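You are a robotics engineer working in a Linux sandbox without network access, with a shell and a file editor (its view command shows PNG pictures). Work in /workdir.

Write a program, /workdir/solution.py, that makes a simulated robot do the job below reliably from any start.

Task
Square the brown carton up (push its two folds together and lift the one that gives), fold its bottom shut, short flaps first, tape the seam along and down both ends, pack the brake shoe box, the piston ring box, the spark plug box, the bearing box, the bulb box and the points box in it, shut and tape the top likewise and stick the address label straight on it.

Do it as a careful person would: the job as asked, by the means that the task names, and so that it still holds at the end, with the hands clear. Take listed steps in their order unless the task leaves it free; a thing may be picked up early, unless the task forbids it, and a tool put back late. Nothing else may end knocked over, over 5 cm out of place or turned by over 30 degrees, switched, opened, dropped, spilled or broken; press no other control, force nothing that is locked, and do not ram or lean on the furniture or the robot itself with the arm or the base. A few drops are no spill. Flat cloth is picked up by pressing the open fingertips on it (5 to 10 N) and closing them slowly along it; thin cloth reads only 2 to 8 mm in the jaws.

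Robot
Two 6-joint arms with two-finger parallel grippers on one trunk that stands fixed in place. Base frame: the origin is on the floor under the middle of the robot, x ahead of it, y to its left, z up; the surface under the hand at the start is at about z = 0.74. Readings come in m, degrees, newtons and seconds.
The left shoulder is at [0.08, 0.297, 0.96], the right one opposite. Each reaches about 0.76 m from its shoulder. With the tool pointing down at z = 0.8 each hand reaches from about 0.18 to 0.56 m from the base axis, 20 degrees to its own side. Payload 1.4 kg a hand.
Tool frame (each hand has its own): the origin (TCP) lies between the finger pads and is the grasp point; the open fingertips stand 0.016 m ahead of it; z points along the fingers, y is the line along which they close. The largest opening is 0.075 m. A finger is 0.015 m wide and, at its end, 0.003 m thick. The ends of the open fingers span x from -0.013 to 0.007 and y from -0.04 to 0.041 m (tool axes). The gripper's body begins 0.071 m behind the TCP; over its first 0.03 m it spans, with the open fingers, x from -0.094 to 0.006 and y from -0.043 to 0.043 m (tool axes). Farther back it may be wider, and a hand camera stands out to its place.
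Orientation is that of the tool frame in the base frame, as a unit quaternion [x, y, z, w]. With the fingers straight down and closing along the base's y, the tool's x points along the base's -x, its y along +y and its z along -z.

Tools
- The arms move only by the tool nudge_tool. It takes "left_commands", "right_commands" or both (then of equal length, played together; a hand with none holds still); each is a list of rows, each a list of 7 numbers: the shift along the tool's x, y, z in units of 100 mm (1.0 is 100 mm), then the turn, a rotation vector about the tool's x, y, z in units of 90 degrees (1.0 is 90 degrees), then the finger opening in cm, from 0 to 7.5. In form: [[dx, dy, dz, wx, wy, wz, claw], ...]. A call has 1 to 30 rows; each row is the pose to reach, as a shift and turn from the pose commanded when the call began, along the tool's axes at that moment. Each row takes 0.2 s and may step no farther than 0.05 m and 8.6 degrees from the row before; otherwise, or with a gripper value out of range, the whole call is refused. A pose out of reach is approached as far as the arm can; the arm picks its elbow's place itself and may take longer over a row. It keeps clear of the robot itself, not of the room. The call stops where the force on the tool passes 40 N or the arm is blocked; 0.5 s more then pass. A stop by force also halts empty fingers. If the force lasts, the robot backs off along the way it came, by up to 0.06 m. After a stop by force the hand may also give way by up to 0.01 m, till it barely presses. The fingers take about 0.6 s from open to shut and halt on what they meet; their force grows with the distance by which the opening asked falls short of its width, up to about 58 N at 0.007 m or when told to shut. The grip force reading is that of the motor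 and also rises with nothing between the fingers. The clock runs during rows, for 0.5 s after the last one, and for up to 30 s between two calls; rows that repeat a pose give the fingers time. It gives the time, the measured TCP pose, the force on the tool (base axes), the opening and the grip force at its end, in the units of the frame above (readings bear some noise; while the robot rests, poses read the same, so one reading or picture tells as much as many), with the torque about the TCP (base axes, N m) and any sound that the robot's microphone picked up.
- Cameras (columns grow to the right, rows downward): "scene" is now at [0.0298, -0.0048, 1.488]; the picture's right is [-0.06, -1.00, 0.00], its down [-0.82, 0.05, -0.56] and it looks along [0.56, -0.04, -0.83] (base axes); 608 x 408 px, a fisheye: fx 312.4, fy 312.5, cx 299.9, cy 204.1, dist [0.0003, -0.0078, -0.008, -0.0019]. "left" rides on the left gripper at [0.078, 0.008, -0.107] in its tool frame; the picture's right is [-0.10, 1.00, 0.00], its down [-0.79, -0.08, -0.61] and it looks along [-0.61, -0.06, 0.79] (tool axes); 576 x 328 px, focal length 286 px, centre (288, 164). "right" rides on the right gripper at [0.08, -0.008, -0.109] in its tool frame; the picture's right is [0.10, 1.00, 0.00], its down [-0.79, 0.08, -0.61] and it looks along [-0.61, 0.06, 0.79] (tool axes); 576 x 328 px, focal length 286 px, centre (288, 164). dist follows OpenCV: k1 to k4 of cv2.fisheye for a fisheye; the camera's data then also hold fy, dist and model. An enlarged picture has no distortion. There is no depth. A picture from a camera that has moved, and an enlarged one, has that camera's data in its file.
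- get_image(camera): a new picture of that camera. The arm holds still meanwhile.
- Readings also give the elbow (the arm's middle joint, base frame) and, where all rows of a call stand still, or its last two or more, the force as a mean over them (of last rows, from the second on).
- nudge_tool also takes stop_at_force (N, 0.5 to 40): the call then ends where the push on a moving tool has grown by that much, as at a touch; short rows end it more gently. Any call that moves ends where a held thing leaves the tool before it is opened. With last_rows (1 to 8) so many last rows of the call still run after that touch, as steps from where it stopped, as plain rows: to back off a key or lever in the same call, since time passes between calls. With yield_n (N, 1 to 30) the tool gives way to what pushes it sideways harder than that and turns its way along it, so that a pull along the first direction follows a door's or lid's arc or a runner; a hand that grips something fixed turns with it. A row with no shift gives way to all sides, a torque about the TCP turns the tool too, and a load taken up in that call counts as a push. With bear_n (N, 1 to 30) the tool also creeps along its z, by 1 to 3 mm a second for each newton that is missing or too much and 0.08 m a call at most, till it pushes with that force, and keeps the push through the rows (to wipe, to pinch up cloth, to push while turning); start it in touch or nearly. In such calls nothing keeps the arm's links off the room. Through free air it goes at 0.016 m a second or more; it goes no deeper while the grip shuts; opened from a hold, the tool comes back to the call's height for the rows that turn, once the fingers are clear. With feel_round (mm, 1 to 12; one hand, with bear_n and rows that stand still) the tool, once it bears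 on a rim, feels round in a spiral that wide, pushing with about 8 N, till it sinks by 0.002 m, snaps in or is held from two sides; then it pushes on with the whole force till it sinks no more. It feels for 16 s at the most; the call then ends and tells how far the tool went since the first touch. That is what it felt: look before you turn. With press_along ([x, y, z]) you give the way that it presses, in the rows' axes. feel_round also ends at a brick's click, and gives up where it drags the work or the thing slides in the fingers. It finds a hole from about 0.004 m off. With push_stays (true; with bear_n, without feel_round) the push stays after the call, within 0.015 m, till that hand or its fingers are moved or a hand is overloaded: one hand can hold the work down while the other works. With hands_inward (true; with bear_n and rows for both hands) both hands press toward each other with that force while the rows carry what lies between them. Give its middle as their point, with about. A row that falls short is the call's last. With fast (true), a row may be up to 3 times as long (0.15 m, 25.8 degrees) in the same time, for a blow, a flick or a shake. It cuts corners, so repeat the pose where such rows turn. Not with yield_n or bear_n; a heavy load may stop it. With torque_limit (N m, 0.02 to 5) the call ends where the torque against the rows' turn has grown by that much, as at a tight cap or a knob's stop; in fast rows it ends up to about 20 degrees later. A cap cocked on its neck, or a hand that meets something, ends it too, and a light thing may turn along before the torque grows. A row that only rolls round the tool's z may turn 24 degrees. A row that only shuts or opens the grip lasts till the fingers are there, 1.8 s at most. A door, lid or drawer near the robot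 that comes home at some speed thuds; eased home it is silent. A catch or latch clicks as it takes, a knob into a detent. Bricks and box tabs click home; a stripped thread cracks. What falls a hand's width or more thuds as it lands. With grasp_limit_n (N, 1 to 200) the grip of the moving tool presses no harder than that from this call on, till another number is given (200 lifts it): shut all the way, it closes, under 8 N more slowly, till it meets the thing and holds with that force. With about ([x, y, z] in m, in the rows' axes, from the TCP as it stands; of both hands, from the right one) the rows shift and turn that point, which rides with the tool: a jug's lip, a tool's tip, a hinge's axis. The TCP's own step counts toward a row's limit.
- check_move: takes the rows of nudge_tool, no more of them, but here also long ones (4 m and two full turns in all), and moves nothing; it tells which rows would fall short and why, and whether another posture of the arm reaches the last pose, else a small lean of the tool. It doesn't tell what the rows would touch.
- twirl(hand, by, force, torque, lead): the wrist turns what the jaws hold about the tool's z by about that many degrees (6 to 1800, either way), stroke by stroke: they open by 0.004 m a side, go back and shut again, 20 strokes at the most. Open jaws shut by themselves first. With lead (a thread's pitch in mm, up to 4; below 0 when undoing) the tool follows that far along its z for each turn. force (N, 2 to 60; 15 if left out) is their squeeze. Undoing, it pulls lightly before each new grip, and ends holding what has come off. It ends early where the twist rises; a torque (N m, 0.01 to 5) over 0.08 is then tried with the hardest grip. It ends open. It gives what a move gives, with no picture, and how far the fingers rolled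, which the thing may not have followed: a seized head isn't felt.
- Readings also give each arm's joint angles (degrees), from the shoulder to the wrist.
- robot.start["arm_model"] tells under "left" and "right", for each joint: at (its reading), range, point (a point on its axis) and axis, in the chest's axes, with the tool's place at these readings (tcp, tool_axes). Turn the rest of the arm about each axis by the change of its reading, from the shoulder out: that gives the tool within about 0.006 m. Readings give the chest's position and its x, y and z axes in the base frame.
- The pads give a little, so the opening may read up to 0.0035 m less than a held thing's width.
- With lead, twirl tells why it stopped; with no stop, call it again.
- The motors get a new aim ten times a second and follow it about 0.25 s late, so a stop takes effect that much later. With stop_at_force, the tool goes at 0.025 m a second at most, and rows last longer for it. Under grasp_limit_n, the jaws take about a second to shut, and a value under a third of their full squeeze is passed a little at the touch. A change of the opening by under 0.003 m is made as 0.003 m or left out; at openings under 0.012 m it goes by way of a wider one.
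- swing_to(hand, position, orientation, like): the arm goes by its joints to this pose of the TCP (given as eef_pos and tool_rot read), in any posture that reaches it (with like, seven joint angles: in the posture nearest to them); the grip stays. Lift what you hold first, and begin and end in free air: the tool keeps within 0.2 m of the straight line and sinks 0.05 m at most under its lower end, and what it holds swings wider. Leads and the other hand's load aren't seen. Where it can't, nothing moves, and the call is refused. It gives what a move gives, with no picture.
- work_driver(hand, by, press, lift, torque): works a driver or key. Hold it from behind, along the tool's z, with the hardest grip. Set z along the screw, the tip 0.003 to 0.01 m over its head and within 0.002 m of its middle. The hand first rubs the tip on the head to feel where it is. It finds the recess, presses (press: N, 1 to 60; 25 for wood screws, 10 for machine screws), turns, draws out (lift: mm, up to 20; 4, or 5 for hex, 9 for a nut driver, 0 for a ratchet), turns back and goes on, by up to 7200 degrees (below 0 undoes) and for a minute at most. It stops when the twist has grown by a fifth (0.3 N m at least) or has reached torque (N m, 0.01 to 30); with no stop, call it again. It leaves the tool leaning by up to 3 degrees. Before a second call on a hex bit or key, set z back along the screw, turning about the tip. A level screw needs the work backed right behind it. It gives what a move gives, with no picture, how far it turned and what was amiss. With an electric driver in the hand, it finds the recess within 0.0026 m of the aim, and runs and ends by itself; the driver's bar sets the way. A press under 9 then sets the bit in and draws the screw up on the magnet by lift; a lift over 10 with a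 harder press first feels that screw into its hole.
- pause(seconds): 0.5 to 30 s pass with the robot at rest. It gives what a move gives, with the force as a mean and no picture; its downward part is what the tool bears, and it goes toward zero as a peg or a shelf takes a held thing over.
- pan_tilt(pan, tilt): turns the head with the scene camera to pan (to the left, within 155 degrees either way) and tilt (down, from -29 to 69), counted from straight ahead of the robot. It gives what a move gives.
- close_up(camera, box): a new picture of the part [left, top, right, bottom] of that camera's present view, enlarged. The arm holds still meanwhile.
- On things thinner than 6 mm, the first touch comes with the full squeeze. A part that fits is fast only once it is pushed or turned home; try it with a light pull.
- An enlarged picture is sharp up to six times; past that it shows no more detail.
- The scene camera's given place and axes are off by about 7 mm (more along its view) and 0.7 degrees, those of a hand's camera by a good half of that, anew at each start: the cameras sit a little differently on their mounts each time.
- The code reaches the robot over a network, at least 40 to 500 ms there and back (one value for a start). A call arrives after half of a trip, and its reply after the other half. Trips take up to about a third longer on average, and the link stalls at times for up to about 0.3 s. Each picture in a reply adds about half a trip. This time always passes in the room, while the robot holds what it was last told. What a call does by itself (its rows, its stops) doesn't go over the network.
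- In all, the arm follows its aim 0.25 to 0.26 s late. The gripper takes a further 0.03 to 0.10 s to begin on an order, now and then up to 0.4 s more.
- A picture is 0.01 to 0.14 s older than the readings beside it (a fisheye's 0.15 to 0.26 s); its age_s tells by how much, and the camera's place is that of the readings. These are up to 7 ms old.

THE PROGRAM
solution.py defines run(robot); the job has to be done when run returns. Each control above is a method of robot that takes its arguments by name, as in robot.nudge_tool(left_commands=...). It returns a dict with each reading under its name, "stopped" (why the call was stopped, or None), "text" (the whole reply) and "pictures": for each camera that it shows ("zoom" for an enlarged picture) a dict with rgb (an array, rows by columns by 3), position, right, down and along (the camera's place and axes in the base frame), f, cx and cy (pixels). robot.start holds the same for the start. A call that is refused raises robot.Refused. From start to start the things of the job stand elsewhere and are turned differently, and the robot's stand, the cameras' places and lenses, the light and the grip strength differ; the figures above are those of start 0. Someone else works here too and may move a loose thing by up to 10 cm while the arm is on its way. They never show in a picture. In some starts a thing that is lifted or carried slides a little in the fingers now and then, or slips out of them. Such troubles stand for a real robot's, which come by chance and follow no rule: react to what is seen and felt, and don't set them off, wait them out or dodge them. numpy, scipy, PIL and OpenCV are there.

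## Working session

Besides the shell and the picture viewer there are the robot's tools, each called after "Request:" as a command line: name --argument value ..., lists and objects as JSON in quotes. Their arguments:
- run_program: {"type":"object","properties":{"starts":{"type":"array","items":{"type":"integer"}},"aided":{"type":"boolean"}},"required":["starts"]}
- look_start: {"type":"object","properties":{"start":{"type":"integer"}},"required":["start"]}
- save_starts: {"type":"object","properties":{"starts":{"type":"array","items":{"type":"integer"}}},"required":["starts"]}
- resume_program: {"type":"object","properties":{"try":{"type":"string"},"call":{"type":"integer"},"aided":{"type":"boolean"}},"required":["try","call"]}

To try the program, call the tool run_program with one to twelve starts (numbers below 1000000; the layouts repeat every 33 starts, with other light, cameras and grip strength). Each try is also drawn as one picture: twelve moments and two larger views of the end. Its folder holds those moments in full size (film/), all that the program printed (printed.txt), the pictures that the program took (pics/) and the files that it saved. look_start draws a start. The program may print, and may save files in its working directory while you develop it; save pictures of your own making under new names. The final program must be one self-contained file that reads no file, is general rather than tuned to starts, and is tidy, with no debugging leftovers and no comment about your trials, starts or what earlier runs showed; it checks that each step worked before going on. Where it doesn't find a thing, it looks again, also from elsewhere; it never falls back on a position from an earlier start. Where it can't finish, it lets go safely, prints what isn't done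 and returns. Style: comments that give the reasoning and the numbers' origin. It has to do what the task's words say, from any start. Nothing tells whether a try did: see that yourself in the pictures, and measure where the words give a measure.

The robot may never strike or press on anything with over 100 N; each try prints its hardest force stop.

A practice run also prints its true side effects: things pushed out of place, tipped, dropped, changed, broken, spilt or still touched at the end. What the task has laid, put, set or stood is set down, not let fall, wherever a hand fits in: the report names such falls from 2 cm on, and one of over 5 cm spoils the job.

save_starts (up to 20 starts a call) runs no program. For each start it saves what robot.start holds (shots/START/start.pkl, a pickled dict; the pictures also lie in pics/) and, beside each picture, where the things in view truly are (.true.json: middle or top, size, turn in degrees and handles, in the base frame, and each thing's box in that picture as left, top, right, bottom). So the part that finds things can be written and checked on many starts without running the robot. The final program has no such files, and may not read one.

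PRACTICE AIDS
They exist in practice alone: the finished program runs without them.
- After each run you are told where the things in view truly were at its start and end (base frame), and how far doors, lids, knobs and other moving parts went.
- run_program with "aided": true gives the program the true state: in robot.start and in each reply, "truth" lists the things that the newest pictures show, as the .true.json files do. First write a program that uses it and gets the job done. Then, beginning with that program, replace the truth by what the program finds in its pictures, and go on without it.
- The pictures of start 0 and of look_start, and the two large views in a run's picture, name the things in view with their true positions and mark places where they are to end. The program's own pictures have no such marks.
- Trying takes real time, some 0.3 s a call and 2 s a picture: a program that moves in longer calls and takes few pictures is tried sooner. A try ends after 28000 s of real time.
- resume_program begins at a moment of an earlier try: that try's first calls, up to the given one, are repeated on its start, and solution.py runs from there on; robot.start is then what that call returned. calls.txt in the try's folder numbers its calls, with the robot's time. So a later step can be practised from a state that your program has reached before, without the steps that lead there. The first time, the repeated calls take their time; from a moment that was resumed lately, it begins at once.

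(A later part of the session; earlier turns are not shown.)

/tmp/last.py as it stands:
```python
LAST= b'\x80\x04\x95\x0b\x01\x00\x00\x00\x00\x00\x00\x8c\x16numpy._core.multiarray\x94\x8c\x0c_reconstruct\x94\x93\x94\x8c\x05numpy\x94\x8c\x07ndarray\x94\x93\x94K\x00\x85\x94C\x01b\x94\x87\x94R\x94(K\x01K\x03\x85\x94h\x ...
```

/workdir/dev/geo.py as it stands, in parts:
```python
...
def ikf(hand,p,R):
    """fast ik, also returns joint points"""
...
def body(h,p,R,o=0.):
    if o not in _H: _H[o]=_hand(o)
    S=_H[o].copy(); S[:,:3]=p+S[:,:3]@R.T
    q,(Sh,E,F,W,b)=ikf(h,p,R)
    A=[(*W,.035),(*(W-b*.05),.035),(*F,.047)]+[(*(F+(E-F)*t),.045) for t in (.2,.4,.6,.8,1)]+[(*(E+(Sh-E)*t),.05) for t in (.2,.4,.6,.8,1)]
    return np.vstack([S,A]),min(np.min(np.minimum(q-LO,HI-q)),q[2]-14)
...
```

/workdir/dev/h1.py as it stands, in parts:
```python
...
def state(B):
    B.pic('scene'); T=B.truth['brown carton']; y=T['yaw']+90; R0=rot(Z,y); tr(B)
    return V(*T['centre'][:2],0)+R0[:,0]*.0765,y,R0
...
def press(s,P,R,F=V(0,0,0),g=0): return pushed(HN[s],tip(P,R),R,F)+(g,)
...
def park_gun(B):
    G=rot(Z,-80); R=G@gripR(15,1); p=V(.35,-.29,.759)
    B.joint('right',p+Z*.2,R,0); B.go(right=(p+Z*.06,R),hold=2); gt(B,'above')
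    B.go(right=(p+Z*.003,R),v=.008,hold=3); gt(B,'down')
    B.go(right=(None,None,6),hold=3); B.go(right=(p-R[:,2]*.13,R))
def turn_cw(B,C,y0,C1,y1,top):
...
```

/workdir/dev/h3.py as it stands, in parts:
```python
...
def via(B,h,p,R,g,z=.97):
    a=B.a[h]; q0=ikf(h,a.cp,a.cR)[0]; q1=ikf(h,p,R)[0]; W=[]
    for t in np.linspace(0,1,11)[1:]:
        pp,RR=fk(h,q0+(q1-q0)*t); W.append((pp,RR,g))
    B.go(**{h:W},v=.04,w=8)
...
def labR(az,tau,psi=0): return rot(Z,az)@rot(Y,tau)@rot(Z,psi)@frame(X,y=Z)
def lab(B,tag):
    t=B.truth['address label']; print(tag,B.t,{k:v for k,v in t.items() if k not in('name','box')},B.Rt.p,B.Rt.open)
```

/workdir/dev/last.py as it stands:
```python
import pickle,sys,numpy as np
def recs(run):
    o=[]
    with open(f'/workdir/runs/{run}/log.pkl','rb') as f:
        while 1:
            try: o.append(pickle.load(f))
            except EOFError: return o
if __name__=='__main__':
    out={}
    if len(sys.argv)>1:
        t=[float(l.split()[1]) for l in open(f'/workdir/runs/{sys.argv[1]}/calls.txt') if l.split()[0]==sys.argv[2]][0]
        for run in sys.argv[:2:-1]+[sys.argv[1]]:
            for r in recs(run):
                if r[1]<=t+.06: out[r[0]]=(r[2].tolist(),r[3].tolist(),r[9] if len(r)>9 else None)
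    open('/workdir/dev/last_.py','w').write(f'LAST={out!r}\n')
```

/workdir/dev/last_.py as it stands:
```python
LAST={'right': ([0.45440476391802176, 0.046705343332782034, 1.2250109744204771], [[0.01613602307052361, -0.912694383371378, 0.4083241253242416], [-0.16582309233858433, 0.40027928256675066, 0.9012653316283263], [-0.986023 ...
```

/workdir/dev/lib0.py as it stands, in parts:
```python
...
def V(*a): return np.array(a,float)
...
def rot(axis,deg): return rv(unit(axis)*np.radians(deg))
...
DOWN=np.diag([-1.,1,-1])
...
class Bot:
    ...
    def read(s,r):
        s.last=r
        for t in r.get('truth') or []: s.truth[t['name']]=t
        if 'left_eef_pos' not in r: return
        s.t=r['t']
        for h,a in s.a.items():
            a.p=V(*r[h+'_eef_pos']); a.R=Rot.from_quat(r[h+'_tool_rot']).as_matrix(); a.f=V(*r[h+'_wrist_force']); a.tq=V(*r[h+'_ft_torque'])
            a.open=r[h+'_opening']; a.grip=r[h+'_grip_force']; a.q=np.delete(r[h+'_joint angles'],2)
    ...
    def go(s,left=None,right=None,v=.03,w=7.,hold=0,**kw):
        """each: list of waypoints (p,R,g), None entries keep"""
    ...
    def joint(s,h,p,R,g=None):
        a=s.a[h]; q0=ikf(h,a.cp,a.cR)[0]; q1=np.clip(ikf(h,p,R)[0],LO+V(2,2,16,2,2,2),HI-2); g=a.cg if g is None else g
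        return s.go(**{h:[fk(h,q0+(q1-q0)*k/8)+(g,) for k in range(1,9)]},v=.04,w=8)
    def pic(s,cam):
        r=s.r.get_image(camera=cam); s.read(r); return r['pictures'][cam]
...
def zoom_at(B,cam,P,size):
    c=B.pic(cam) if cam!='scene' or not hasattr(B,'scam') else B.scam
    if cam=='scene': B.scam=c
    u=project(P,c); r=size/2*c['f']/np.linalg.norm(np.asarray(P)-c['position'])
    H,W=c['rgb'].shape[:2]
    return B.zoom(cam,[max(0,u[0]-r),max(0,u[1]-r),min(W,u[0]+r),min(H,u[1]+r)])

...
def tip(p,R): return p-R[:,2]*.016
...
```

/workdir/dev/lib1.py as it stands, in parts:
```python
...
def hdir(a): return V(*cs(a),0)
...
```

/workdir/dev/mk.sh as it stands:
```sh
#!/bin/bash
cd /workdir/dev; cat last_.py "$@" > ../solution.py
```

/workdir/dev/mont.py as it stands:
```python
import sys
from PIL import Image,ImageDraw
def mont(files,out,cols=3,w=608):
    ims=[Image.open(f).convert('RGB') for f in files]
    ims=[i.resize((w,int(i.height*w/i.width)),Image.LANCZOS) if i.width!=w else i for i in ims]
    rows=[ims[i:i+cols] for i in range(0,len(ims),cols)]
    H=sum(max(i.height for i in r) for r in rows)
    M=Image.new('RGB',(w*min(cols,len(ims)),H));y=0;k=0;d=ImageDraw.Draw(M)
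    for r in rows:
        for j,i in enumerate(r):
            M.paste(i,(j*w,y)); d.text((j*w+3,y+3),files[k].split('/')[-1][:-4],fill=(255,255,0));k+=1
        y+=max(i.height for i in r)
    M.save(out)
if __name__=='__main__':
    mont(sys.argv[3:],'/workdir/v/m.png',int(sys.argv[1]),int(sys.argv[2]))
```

Request:
resume_program --try "036_start6" --call 208 --aided true

```text
start 6: the program ran to its end; ended at 420 s after 28 calls; force stops 0; side effects: pk label is still touched; picture: runs/045_start6/film.png
truly, at the start (base frame, m): brown carton middle [0.428, 0.005, 0.742], turned -90.0 degrees; brake shoe box middle [0.633, 0.356, 0.758], turned 139.0 degrees; brown carton inside top [0.383, 0.005, 0.818], turned -90.0 degrees; piston ring box middle [0.319, 0.185, 0.749], turned -45.0 degrees; spark plug box middle [0.647, 0.238, 0.753], turned -120.0 degrees; bearing box middle [0.596, -0.023, 0.751], turned -162.0 degrees; bulb box middle [0.289, 0.289, 0.759], turned -14.0 degrees; points box middle [0.382, 0.402, 0.752], turned -140.0 degrees; address label middle [0.543, -0.475, 0.815], turned -90.0 degrees; brown carton back bottom flap middle [0.339, -0.145, 0.751], turned to 0.0 degrees (shut 90.0, open 0.0); brown carton front bottom flap middle [0.339, 0.005, 0.742], turned to 0.0 degrees (shut 90.0, open 0.0); brown carton left bottom flap middle [0.343, 0.04, 0.748], turned to 0.0 degrees (shut 90.0, open 0.0); brown carton left wall middle [0.428, 0.04, 0.748], turned to 2.0 degrees (shut 90.0, open 0.0); brown carton back wall middle [0.428, -0.145, 0.751], turned to 178.0 degrees (shut 90.0, open 0.0); brown carton left top flap middle [0.513, 0.04, 0.748], turned to 0.0 degrees (shut 90.0, open 0.0); brown carton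 front top flap middle [0.517, 0.005, 0.742], turned to 0.0 degrees (shut 90.0, open 0.0)
truly, at the end (base frame, m): brown carton middle [0.389, -0.037, 0.866], turned -21.0 degrees; brake shoe box middle [0.633, 0.356, 0.758], turned 139.0 degrees; brown carton inside top [0.416, 0.035, 0.911], turned -21.0 degrees; piston ring box middle [0.318, 0.215, 0.749], turned -48.0 degrees; spark plug box middle [0.647, 0.238, 0.753], turned -120.0 degrees; bulb box middle [0.289, 0.289, 0.759], turned -14.0 degrees; points box middle [0.382, 0.402, 0.752], turned -140.0 degrees; address label middle [0.415, -0.477, 0.855], turned -91.0 degrees; red tape gun middle [0.338, -0.338, 0.769], turned -66.0 degrees; label feeder middle [0.569, -0.475, 0.777], turned -90.0 degrees; steel plate middle [0.393, 0.59, 0.753], turned -80.0 degrees; plate rest middle [0.468, 0.59, 0.746], turned -90.0 degrees; clutch hub middle [0.398, 0.735, 0.754], turned -78.0 degrees; steel plate middle [0.543, 0.59, 0.753], turned -60.0 degrees; brown carton left wall middle [0.315, 0.073, 0.866], turned to 87.4 degrees (shut 90.0, open 0.0); brown carton left bottom flap middle [0.35, 0.058, 0.912], turned to 92.2 degrees (shut 90.0, open 0.0)
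truly, parts that move: brown carton back bottom flap turns from 90 (shut) to 0 (open) degrees: 0 at the start, 0 to 90.3 on the way, 90.3 at the end; brown carton front bottom flap turns from 90 (shut) to 0 (open) degrees: 0 at the start, 0 to 90.2 on the way, 90.2 at the end; brown carton left bottom flap turns from 90 (shut) to 0 (open) degrees: 0 at the start, 0 to 92.3 on the way, 92.2 at the end; brown carton left wall turns from 90 (shut) to 0 (open) degrees: 2 at the start, 2 to 87.4 on the way, 87.4 at the end; brown carton back wall turns from 90 (shut) to 0 (open) degrees: 178 at the start, 92.6 to 178 on the way, 92.6 at the end; brown carton left top flap turns from 90 (shut) to 0 (open) degrees: 0 at the start, 0 to 0 on the way, 0 at the end; brown carton front top flap turns from 90 (shut) to 0 (open) degrees: 0 at the start, 0 to 0.9 on the way, 0.9 at the end; brown carton right bottom flap turns from 90 (shut) to 0 (open) degrees: 90 at the start, 89.9 to 90 on the way, 89.9 at the end
  NOTE 384.4 ['stopped in row 16 (right hand): the held thing left the tool; the commanded pose is now the measured one']
 396.9 C[0.389, -0.037, 0.866] y-21.0 t90 fbf=90.2 ftf=0.9 lbf=92.2 rbf=89.9 rw=87.4
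 t=405.1 r p=[ 0.4413 -0.4743  0.8256] err=[-0.1 -2.   4.6] rerr=[-0.3 -0.3 -0.1] F=[-0.1 -1.2  1.8] T=[0.03 0.03 0.01] op=0.0299 gr=0.1
 t=407.4 r p=[ 0.4837 -0.4728  0.8205] err=[-2.7 -0.5  3.5] rerr=[-0.5 -0.7  0.1] F=[-3.2  0.   1.9] T=[-0.01 -0.03  0.06] op=0.0299 gr=0.1
shut 411.1 {'centre': [0.545, -0.475, 0.824], 'size': [0.076, 0.114, 0.0], 'yaw': -90.0, 'tilt': 0, 'foot_top_z': [0.815, 0.832]} [ 0.4876 -0.4737  0.8282] 0.0003
0.02 412.9 {'centre': [0.529, -0.474, 0.824], 'size': [0.076, 0.114, 0.0], 'yaw': -90.0, 'tilt': 0, 'foot_top_z': [0.815, 0.833]} [ 0.4712 -0.4734  0.8298] 0.0003
0.05 415.1 {'centre': [0.496, -0.474, 0.831], 'size': [0.076, 0.114, 0.0], 'yaw': -91.0, 'tilt': 15, 'foot_top_z': [0.815, 0.846]} [ 0.439  -0.4732  0.8436] 0.0003
0.09 417.5 {'centre': [0.444, -0.476, 0.835], 'size': [0.076, 0.114, 0.0], 'yaw': -91.0, 'tilt': 43, 'foot_top_z': [0.799, 0.872]} [ 0.3975 -0.475   0.8693] 0.0003
0.12 419.7 {'centre': [0.415, -0.477, 0.855], 'size': [0.076, 0.114, 0.0], 'yaw': -91.0, 'tilt': 42, 'foot_top_z': [0.819, 0.891]} [ 0.3686 -0.475   0.889 ] 0.0003
```

```bash
cd /workdir/dev; ls ../runs/045_start6/pics; python3 mont.py 4 480 $(ls ../runs/045_start6/pics/*right.png ../runs/045_start6/pics/*zoom.png | sort | tail -11)
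```

```text
262_zoom.json
262_zoom.png
271_scene.json
271_scene.png
272_scene.json
272_scene.png
273_zoom.json
273_zoom.png
277_right.json
277_right.png
279_right.json
279_right.png
280_zoom.json
280_zoom.png
282_right.json
282_right.png
284_right.json
284_right.png
286_right.json
286_right.png
288_right.json
288_right.png
291_right.json
291_right.png
292_zoom.json
292_zoom.png
```

View /workdir/v/m.png

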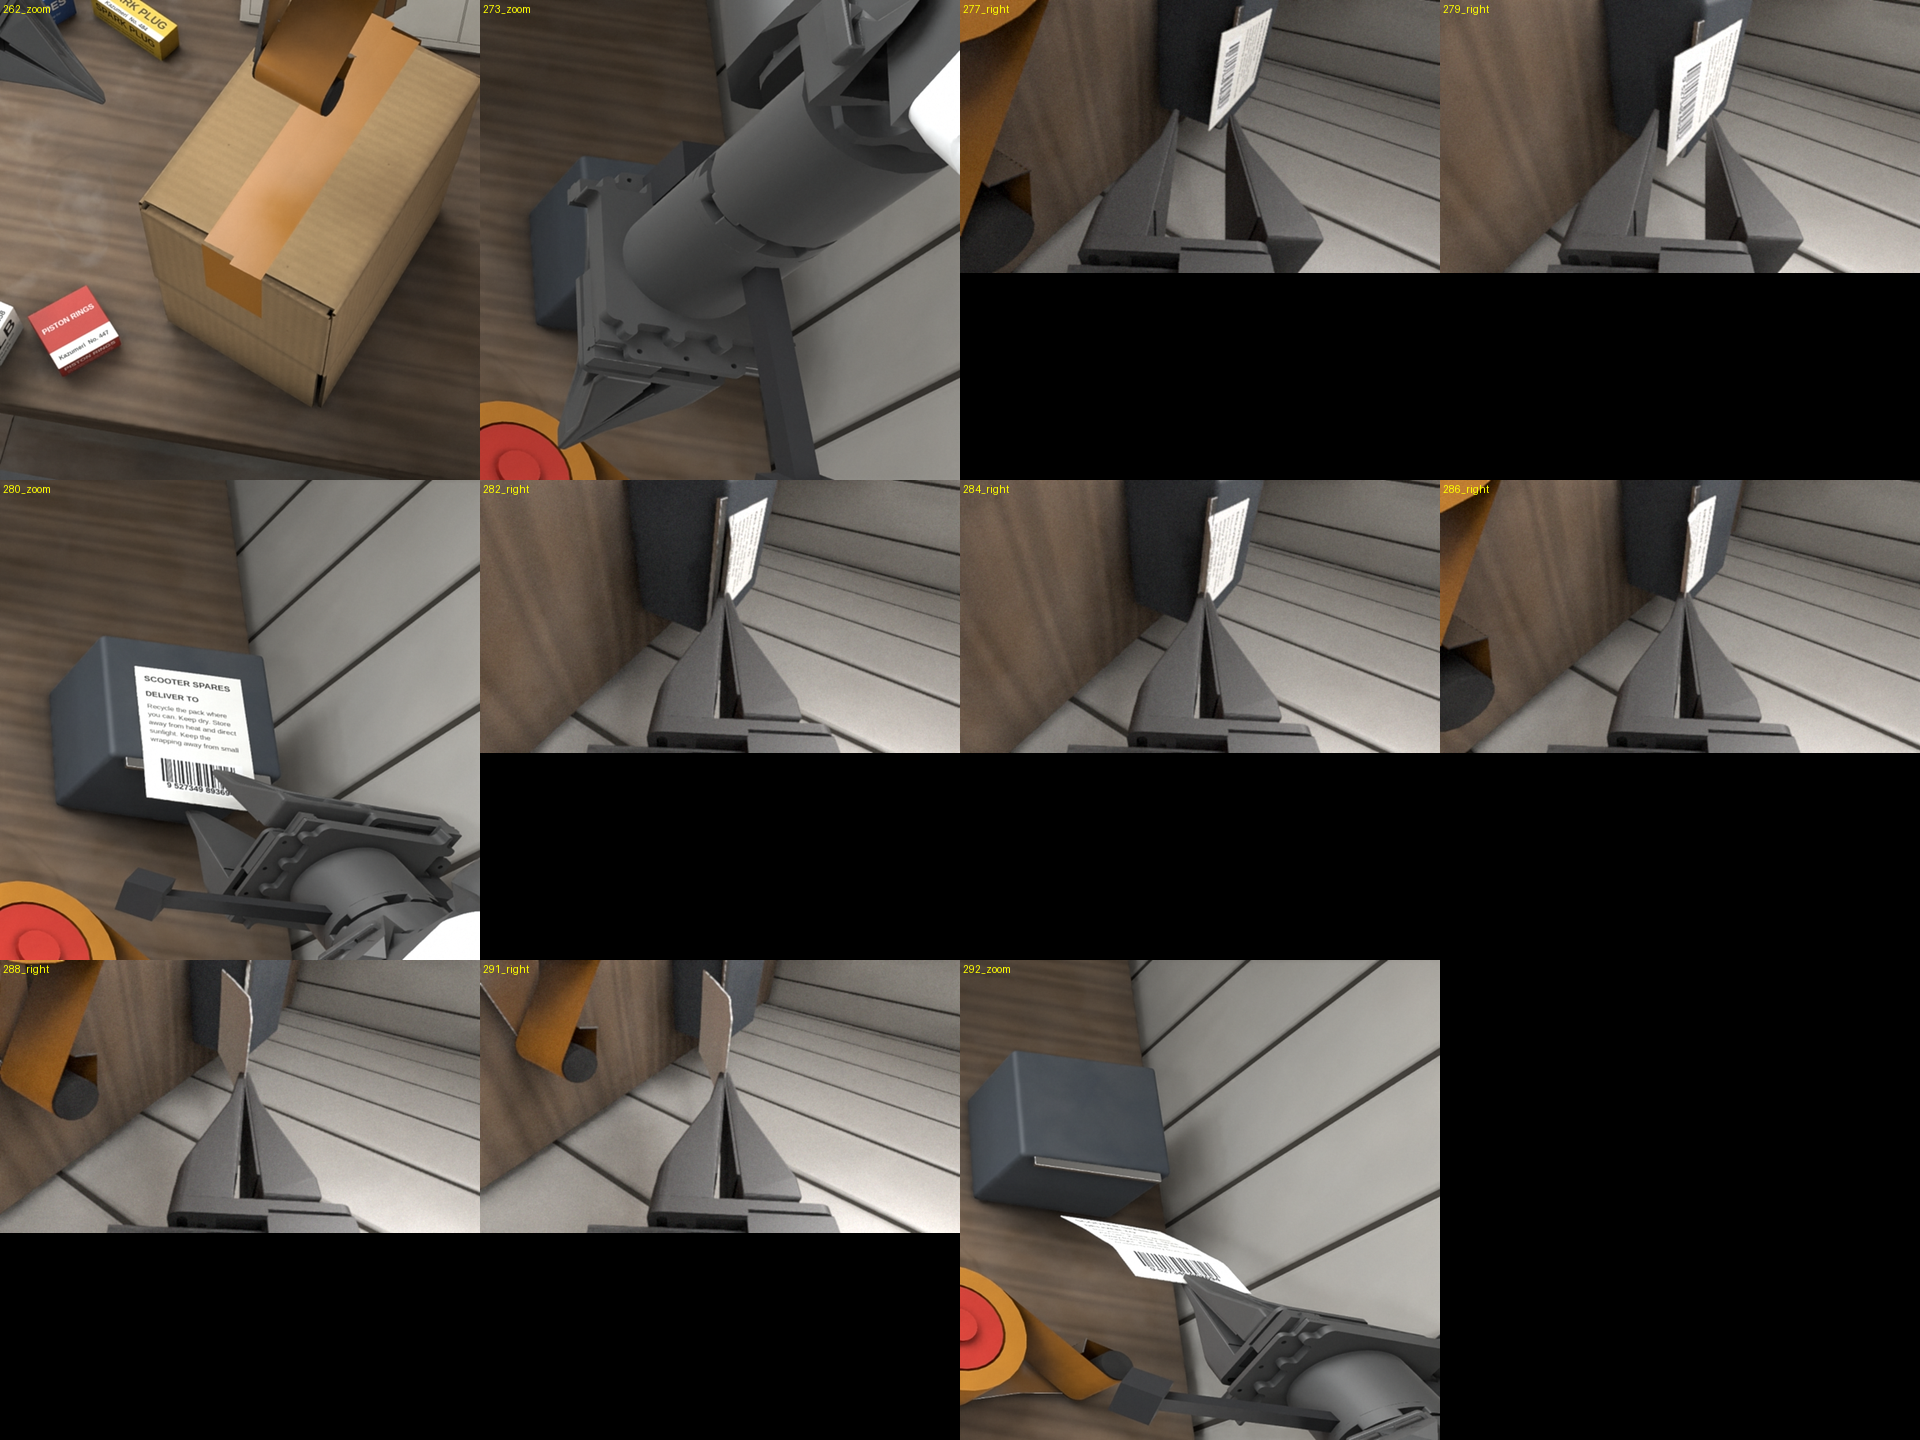

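```bash
cd /workdir/dev; cat > h2.py <<'E'
def run(robot):
    B=Bot(robot); B.Rt.cg=0; top=.917
    B.joint('left',V(.25,.45,.98),DOWN,0)
    park_gun(B); B.joint('right',V(.3,-.3,.98),DOWN,0)
    C,y,R0=state(B); t=B.truth['address label']; az=t['yaw']+90; A=hdir(az); L=V(*t['centre'])
    turn_cw(B,C,y,V(.44,.04,0),-3,top); C,y,R0=state(B)
    R=labR(az,30); E=L-A*.040
    via(B,'right',V(.33,-.35,1.0),labR(30,45),3)
    via(B,'right',tip(E-A*.05+Z*.08,R),R,3); B.go(right=(tip(E-A*.045+Z*.002,R),R),hold=1); e=B.Rt.cp-B.Rt.p; B.go(right=(B.Rt.cp+e,R),hold=1)
    B.go(right=(tip(E+e,R),R,2.2),v=.008,hold=1)
    B.go(right=(None,None,0),hold=4,grasp_limit_n=20)
    B.go(right=(tip(E+e-A*.1+Z*.12,R),R),v=.008,hold=1); B.pic('right'); lab(B,'off')
    R=labR(y+90,30); P=lambda u,h,w=-.028:C+R0@V(w,u,0)+Z*(top+h)
    via(B,'right',tip(P(-.12,.11),R),R,0); B.go(right=(tip(P(-.025,.095),R),R),hold=2); e=B.Rt.cp-B.Rt.p
    def z(tag):
        zoom_at(B,'scene',P(0,0),.28); t=B.truth['address label']; print(tag,np.round((V(*t['centre'])-P(0,0,0))@R0*1e3),t['yaw']-y,t['tilt'],t['foot_top_z'],np.round((B.Rt.p+B.Rt.R[:,2]*.016-P(0,0,0))@R0*1e3))
    for u,h in ((-.025,.07),(-.035,.05),(-.045,.025),(-.05,.008)):
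        B.go(right=(tip(P(u,h),R)+e,R),v=.008,hold=1); z(h)
    RL=R0@rot(X,-40)@DOWN@rot(Z,-40)
    via(B,'left',tip(P(.12,.06),RL),RL,0); B.go(left=[press(1,P(.035,.02),RL),press(1,P(.035,0),RL),press(1,P(.035,0),RL,-Z*5)],v=.012,hold=2); z('press')
    B.go(right=(None,None,1),hold=3); z('open')
    B.go(right=(B.Rt.cp-R0[:,1]*.035+Z*.004,),v=.005,hold=1); z('back')
    B.go(right=(B.Rt.cp-R0[:,1]*.07+Z*.04,),v=.01,hold=1); z('away')
    B.go(left=[press(1,P(u,0),RL,-Z*4) for u in (.02,0,-.02,-.045)],v=.008,hold=1); z('wiped')
    B.go(left=[press(1,P(-.045,.03),RL),press(1,P(.12,.06),RL)]); z('done')
E
./mk.sh lib0.py lib1.py geo.py h1.py h3.py h2.py
cat > t4.py <<'E'
for f in ('lib0','lib1','geo','h1','h3'): exec(open(f'/workdir/dev/{f}.py').read())
for y in (0,15,30):
  for top in (.917,.843):
    R0=rot(Z,y); C=V(.42,.04,0); P=lambda u,h,w=-.028:C+R0@V(w,u,0)+Z*(top+h)
    R=labR(y+90,30); RL=R0@rot(X,-40)@DOWN@rot(Z,-40)
    print(y,top,[ikf('right',tip(P(u,h),R),R)[0].round() for u,h in ((-.12,.11),(-.05,0))],[round(body('left',tip(P(u,h),RL),RL)[1]) for u,h in ((.12,.06),(-.045,0))])
print(body('right',V(.33,-.35,1.0),labR(30,45))[1])
E
python3 t4.py
```

```text
0 0.917 [array([ 9., 20., 88., 56., 31., 18.]), array([ 19.,  27., 105.,  17.,  35.,  35.])] [20, 47]
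0 0.843 [array([  9.,  23., 101.,  40.,  31.,  18.]), array([ 19.,  37., 110.,   3.,  35.,  35.])] [35, 47]
15 0.917 [array([ 10.,  49.,  41.,  99.,  30., -11.]), array([18., 44., 76., 54., 30.,  7.])] [37, 29]
15 0.843 [array([ 10.,  47.,  61.,  81.,  30., -11.]), array([18., 50., 82., 42., 30.,  7.])] [50, 29]
30 0.917 [array([  12.,   68.,  -82., -137.,   35.,  -33.]), array([ 19.,  77.,   5., 116.,  32., -21.])] [32, 13]
30 0.843 [array([ 12.,  75., -46., 180.,  35., -33.]), array([ 19.,  77.,  30.,  91.,  32., -21.])] [32, 13]
39.64707801173472
```

```bash
cd /workdir/dev; sed -i "s/^    R=labR(az,30); E=L-A\*.040/    if y>6: turn_short(B,C,y,V(.42,.04,0),-5,top); C,y,R0=state(B)\n    R=labR(az,30); E=L-A*.040/" h2.py; ./mk.sh lib0.py lib1.py geo.py h1.py h3.py h2.py
```

```text
(no output)
```

Request:
resume_program --try "036_start6" --call 208 --aided true

```text
start 6: the program ran to its end; ended at 468 s after 47 calls; force stops 0; side effects: none; picture: runs/046_start6/film.png
truly, at the start (base frame, m): brown carton middle [0.428, 0.005, 0.742], turned -90.0 degrees; brake shoe box middle [0.633, 0.356, 0.758], turned 139.0 degrees; brown carton inside top [0.383, 0.005, 0.818], turned -90.0 degrees; piston ring box middle [0.319, 0.185, 0.749], turned -45.0 degrees; spark plug box middle [0.647, 0.238, 0.753], turned -120.0 degrees; bearing box middle [0.596, -0.023, 0.751], turned -162.0 degrees; bulb box middle [0.289, 0.289, 0.759], turned -14.0 degrees; points box middle [0.382, 0.402, 0.752], turned -140.0 degrees; address label middle [0.543, -0.475, 0.815], turned -90.0 degrees; brown carton back bottom flap middle [0.339, -0.145, 0.751], turned to 0.0 degrees (shut 90.0, open 0.0); brown carton front bottom flap middle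 [0.339, 0.005, 0.742], turned to 0.0 degrees (shut 90.0, open 0.0); brown carton left bottom flap middle [0.343, 0.04, 0.748], turned to 0.0 degrees (shut 90.0, open 0.0); brown carton left wall middle [0.428, 0.04, 0.748], turned to 2.0 degrees (shut 90.0, open 0.0); brown carton back wall middle [0.428, -0.145, 0.751], turned to 178.0 degrees (shut 90.0, open 0.0); brown carton left top flap middle [0.513, 0.04, 0.748], turned to 0.0 degrees (shut 90.0, open 0.0); brown carton front top flap middle [0.517, 0.005, 0.742], turned to 0.0 degrees (shut 90.0, open 0.0)
truly, at the end (base frame, m): brown carton middle [0.344, -0.036, 0.866], turned -84.0 degrees; brake shoe box middle [0.633, 0.356, 0.758], turned 139.0 degrees; brown carton inside top [0.421, -0.028, 0.911], turned -84.0 degrees; piston ring box middle [0.318, 0.215, 0.749], turned -48.0 degrees; spark plug box middle [0.647, 0.238, 0.753], turned -120.0 degrees; bulb box middle [0.289, 0.289, 0.759], turned -14.0 degrees; points box middle [0.382, 0.402, 0.752], turned -140.0 degrees; address label middle [0.388, -0.034, 0.919], turned 4.0 degrees; brown carton right bottom flap middle [0.43, -0.105, 0.913], turned to 89.9 degrees (shut 90.0, open 0.0); brown carton front bottom flap middle [0.382, -0.032, 0.917], turned to 90.2 degrees (shut 90.0, open 0.0); brown carton right wall middle [0.432, -0.143, 0.866], turned to 87.4 degrees (shut 90.0, open 0.0); brown carton back bottom flap middle [0.46, -0.031, 0.917], turned to 90.2 degrees (shut 90.0, open 0.0); brown carton left wall middle [0.411, 0.08, 0.866], turned to 87.4 degrees (shut 90.0, open 0.0); brown carton left bottom flap middle [0.413, 0.042, 0.912], turned to 92.2 degrees (shut 90.0, open 0.0); brown carton back wall middle [0.498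, -0.027, 0.866], turned to 92.6 degrees (shut 90.0, open 0.0); brown carton right top flap middle [0.432, -0.143, 0.782], turned to -0.0 degrees (shut 90.0, open 0.0)
truly, parts that move: brown carton back bottom flap turns from 90 (shut) to 0 (open) degrees: 0 at the start, 0 to 90.3 on the way, 90.2 at the end; brown carton front bottom flap turns from 90 (shut) to 0 (open) degrees: 0 at the start, 0 to 90.2 on the way, 90.2 at the end; brown carton left bottom flap turns from 90 (shut) to 0 (open) degrees: 0 at the start, 0 to 92.3 on the way, 92.2 at the end; brown carton left wall turns from 90 (shut) to 0 (open) degrees: 2 at the start, 2 to 87.4 on the way, 87.4 at the end; brown carton back wall turns from 90 (shut) to 0 (open) degrees: 178 at the start, 92.6 to 178 on the way, 92.6 at the end; brown carton left top flap turns from 90 (shut) to 0 (open) degrees: 0 at the start, 0 to 1.2 on the way, 1.2 at the end; brown carton front top flap turns from 90 (shut) to 0 (open) degrees: 0 at the start, 0 to 0.9 on the way, 0.9 at the end; brown carton right bottom flap turns from 90 (shut) to 0 (open) degrees: 90 at the start, 89.9 to 90 on the way, 89.9 at the end
 396.2 C[0.39, -0.036, 0.866] y-20.0 t90 fbf=90.2 ftf=0.9 lbf=92.3 rbf=90
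 414.3 C[0.34, 0.039, 0.866] y-85.0 t90 rw=87.4 lw=87.4 rbf=89.9 lbf=92.2 ltf=1.2 bw=92.6 bbf=90.2 fbf=90.2
off 432.4 {'centre': [0.434, -0.478, 0.902], 'size': [0.076, 0.114, 0.0], 'yaw': -91.0, 'tilt': 42, 'foot_top_z': [0.866, 0.938]} [ 0.3905 -0.4764  0.9349] 0.0003
0.07 [-32.   9.  53.] -1.0 42 [0.934, 1.005] [-28. -25.  79.]
0.05 [-36.   6.  35.] 0.0 38 [0.919, 0.985] [-29. -31.  60.]
0.025 [-33.   2.  21.] -1.0 19 [0.919, 0.957] [-28. -42.  31.]
0.008 [-32.   0.  12.] -1.0 1 [0.919, 0.94] [-27. -46.  14.]
press [-32.  -1.  12.] -1.0 0 [0.919, 0.939] [-27. -46.  13.]
open [-32.  -2.   9.] -1.0 0 [0.919, 0.933] [-28. -47.  11.]
back [-33.  -3.   2.] -1.0 0 [0.919, 0.92] [-30. -82.   8.]
away [-33.  -3.   2.] -1.0 0 [0.919, 0.92] [ -29. -152.   50.]
wiped [-35. -77.   2.] -1.0 0 [0.919, 0.92] [ -29. -152.   50.]
done [-35. -77.   2.] -1.0 0 [0.919, 0.92] [ -29. -152.   50.]
```

```bash
cd /workdir/dev; ls ../runs/045_start6/film; python3 - <<'E'
import numpy as np
from last import recs
np.set_printoptions(precision=3,suppress=True,linewidth=160)
for run in ('045_start6','046_start6'):
  for r in recs(run)[:7]: print(r[0][0],r[1],r[2],np.round((r[4]-r[2])*1e3),r[6],r[7],r[8])
E
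sed -n 209,217p ../runs/045_start6/calls.txt | tr '\n' ';'; python3 mont.py 3 608 ../runs/045_start6/film/0[0-2]* ../runs/045_start6/pics/271_scene.png
```

```text
00_376s.png
01_376s.png
02_397s.png
03_397s.png
04_397s.png
05_397s.png
06_397s.png
07_397s.png
08_420s.png
09_420s.png
10_420s.png
11_420s.png
l 380.0 [0.25 0.45 0.98] [ 5.  0. -2.] [-32.4   2.5 102.6  75.4  89.5 -32.5] [3.2 2.  1.9] [-0.07 -0.02  0.05]
r 386.5 [ 0.35  -0.29   0.819] [3. 2. 3.] [ 18.7  18.6 125.8  37.5 104.1 -80.9] [0.6 0.  2.7] [0.   0.04 0.04]
r 389.4 [ 0.35  -0.29   0.762] [3. 2. 3.] [ 18.7  28.4 128.8  24.8 104.1 -80.9] [ 0.5 -1.   2.2] [ 0.03  0.05 -0.03]
r 391.3 [ 0.35  -0.29   0.762] [8. 3. 3.] [ 18.9  28.6 128.7  23.6 104.9 -81. ] [1.7 0.9 0.4] [-0.01  0.01 -0.02]
r 393.0 [ 0.344 -0.257  0.885] [-1. -3. -6.] [ 24.9  13.2 118.1  53.5 104.7 -74.6] [ 0.4 -0.3 -1.7] [ 0.01 -0.09  0.06]
r 396.9 [ 0.3  -0.3   0.98] [-1. -1. -5.] [  0.2   2.9 102.8  75.   90.5  -0.5] [-1.8  0.1 -2.2] [-0.08 -0.04  0.02]
r 402.5 [ 0.437 -0.475  0.903] [ 2. -1.  4.] [-43.   14.2 134.9 -21.2  54.3  64.7] [ 0.4 -0.1  2.1] [-0.02  0.11 -0.02]
l 380.1 [0.25 0.45 0.98] [ 5. -1. -2.] [-32.3   2.3 102.7  75.3  89.6 -32.4] [2.9 1.1 1.6] [-0.06 -0.04  0.05]
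r 383.9 [ 0.35  -0.29   0.959] [ -6.   8. -13.] [ 18.4   5.9 108.8  68.5 100.3 -81.5] [ 1.   2.  -4.5] [ 0.42  0.12 -0.05]
r 386.0 [ 0.35  -0.29   0.819] [-9.  9. -8.] [ 18.7  18.5 127.6  36.8 100.2 -81.5] [ 0.6  0.  -1.3] [0.31 0.19 0.04]
r 388.9 [ 0.35  -0.29   0.762] [-9.  3. -1.] [ 18.9  28.2 130.3  24.9 102.6 -81.4] [ 0.3 -0.8  0.1] [ 0.01  0.18 -0.06]
r 390.6 [ 0.35  -0.29   0.762] [-5.  2. -0.] [ 18.9  28.1 130.3  24.1 103.5 -81.4] [ 1.2  0.6 -0.4] [ 0.07  0.05 -0.01]
r 392.4 [ 0.344 -0.257  0.885] [-6. -3. -7.] [ 24.8  11.9 119.5  53.  103.5 -75.4] [ 0.1 -1.  -1.6] [0.07 0.   0.06]
r 396.2 [ 0.3  -0.3   0.98] [-4. -3. -4.] [ -0.5   2.5 103.1  75.2  90.   -1.7] [-1.  -0.1 -2.2] [-0.03 -0.06  0.06]
209 380.0 s nudge_tool;210 384.4 s nudge_tool;211 386.5 s nudge_tool;212 389.4 s nudge_tool;213 391.3 s nudge_tool;214 393.0 s nudge_tool;215 396.9 s nudge_tool;216 397.1 s get_image;217 397.4 s get_image;
```

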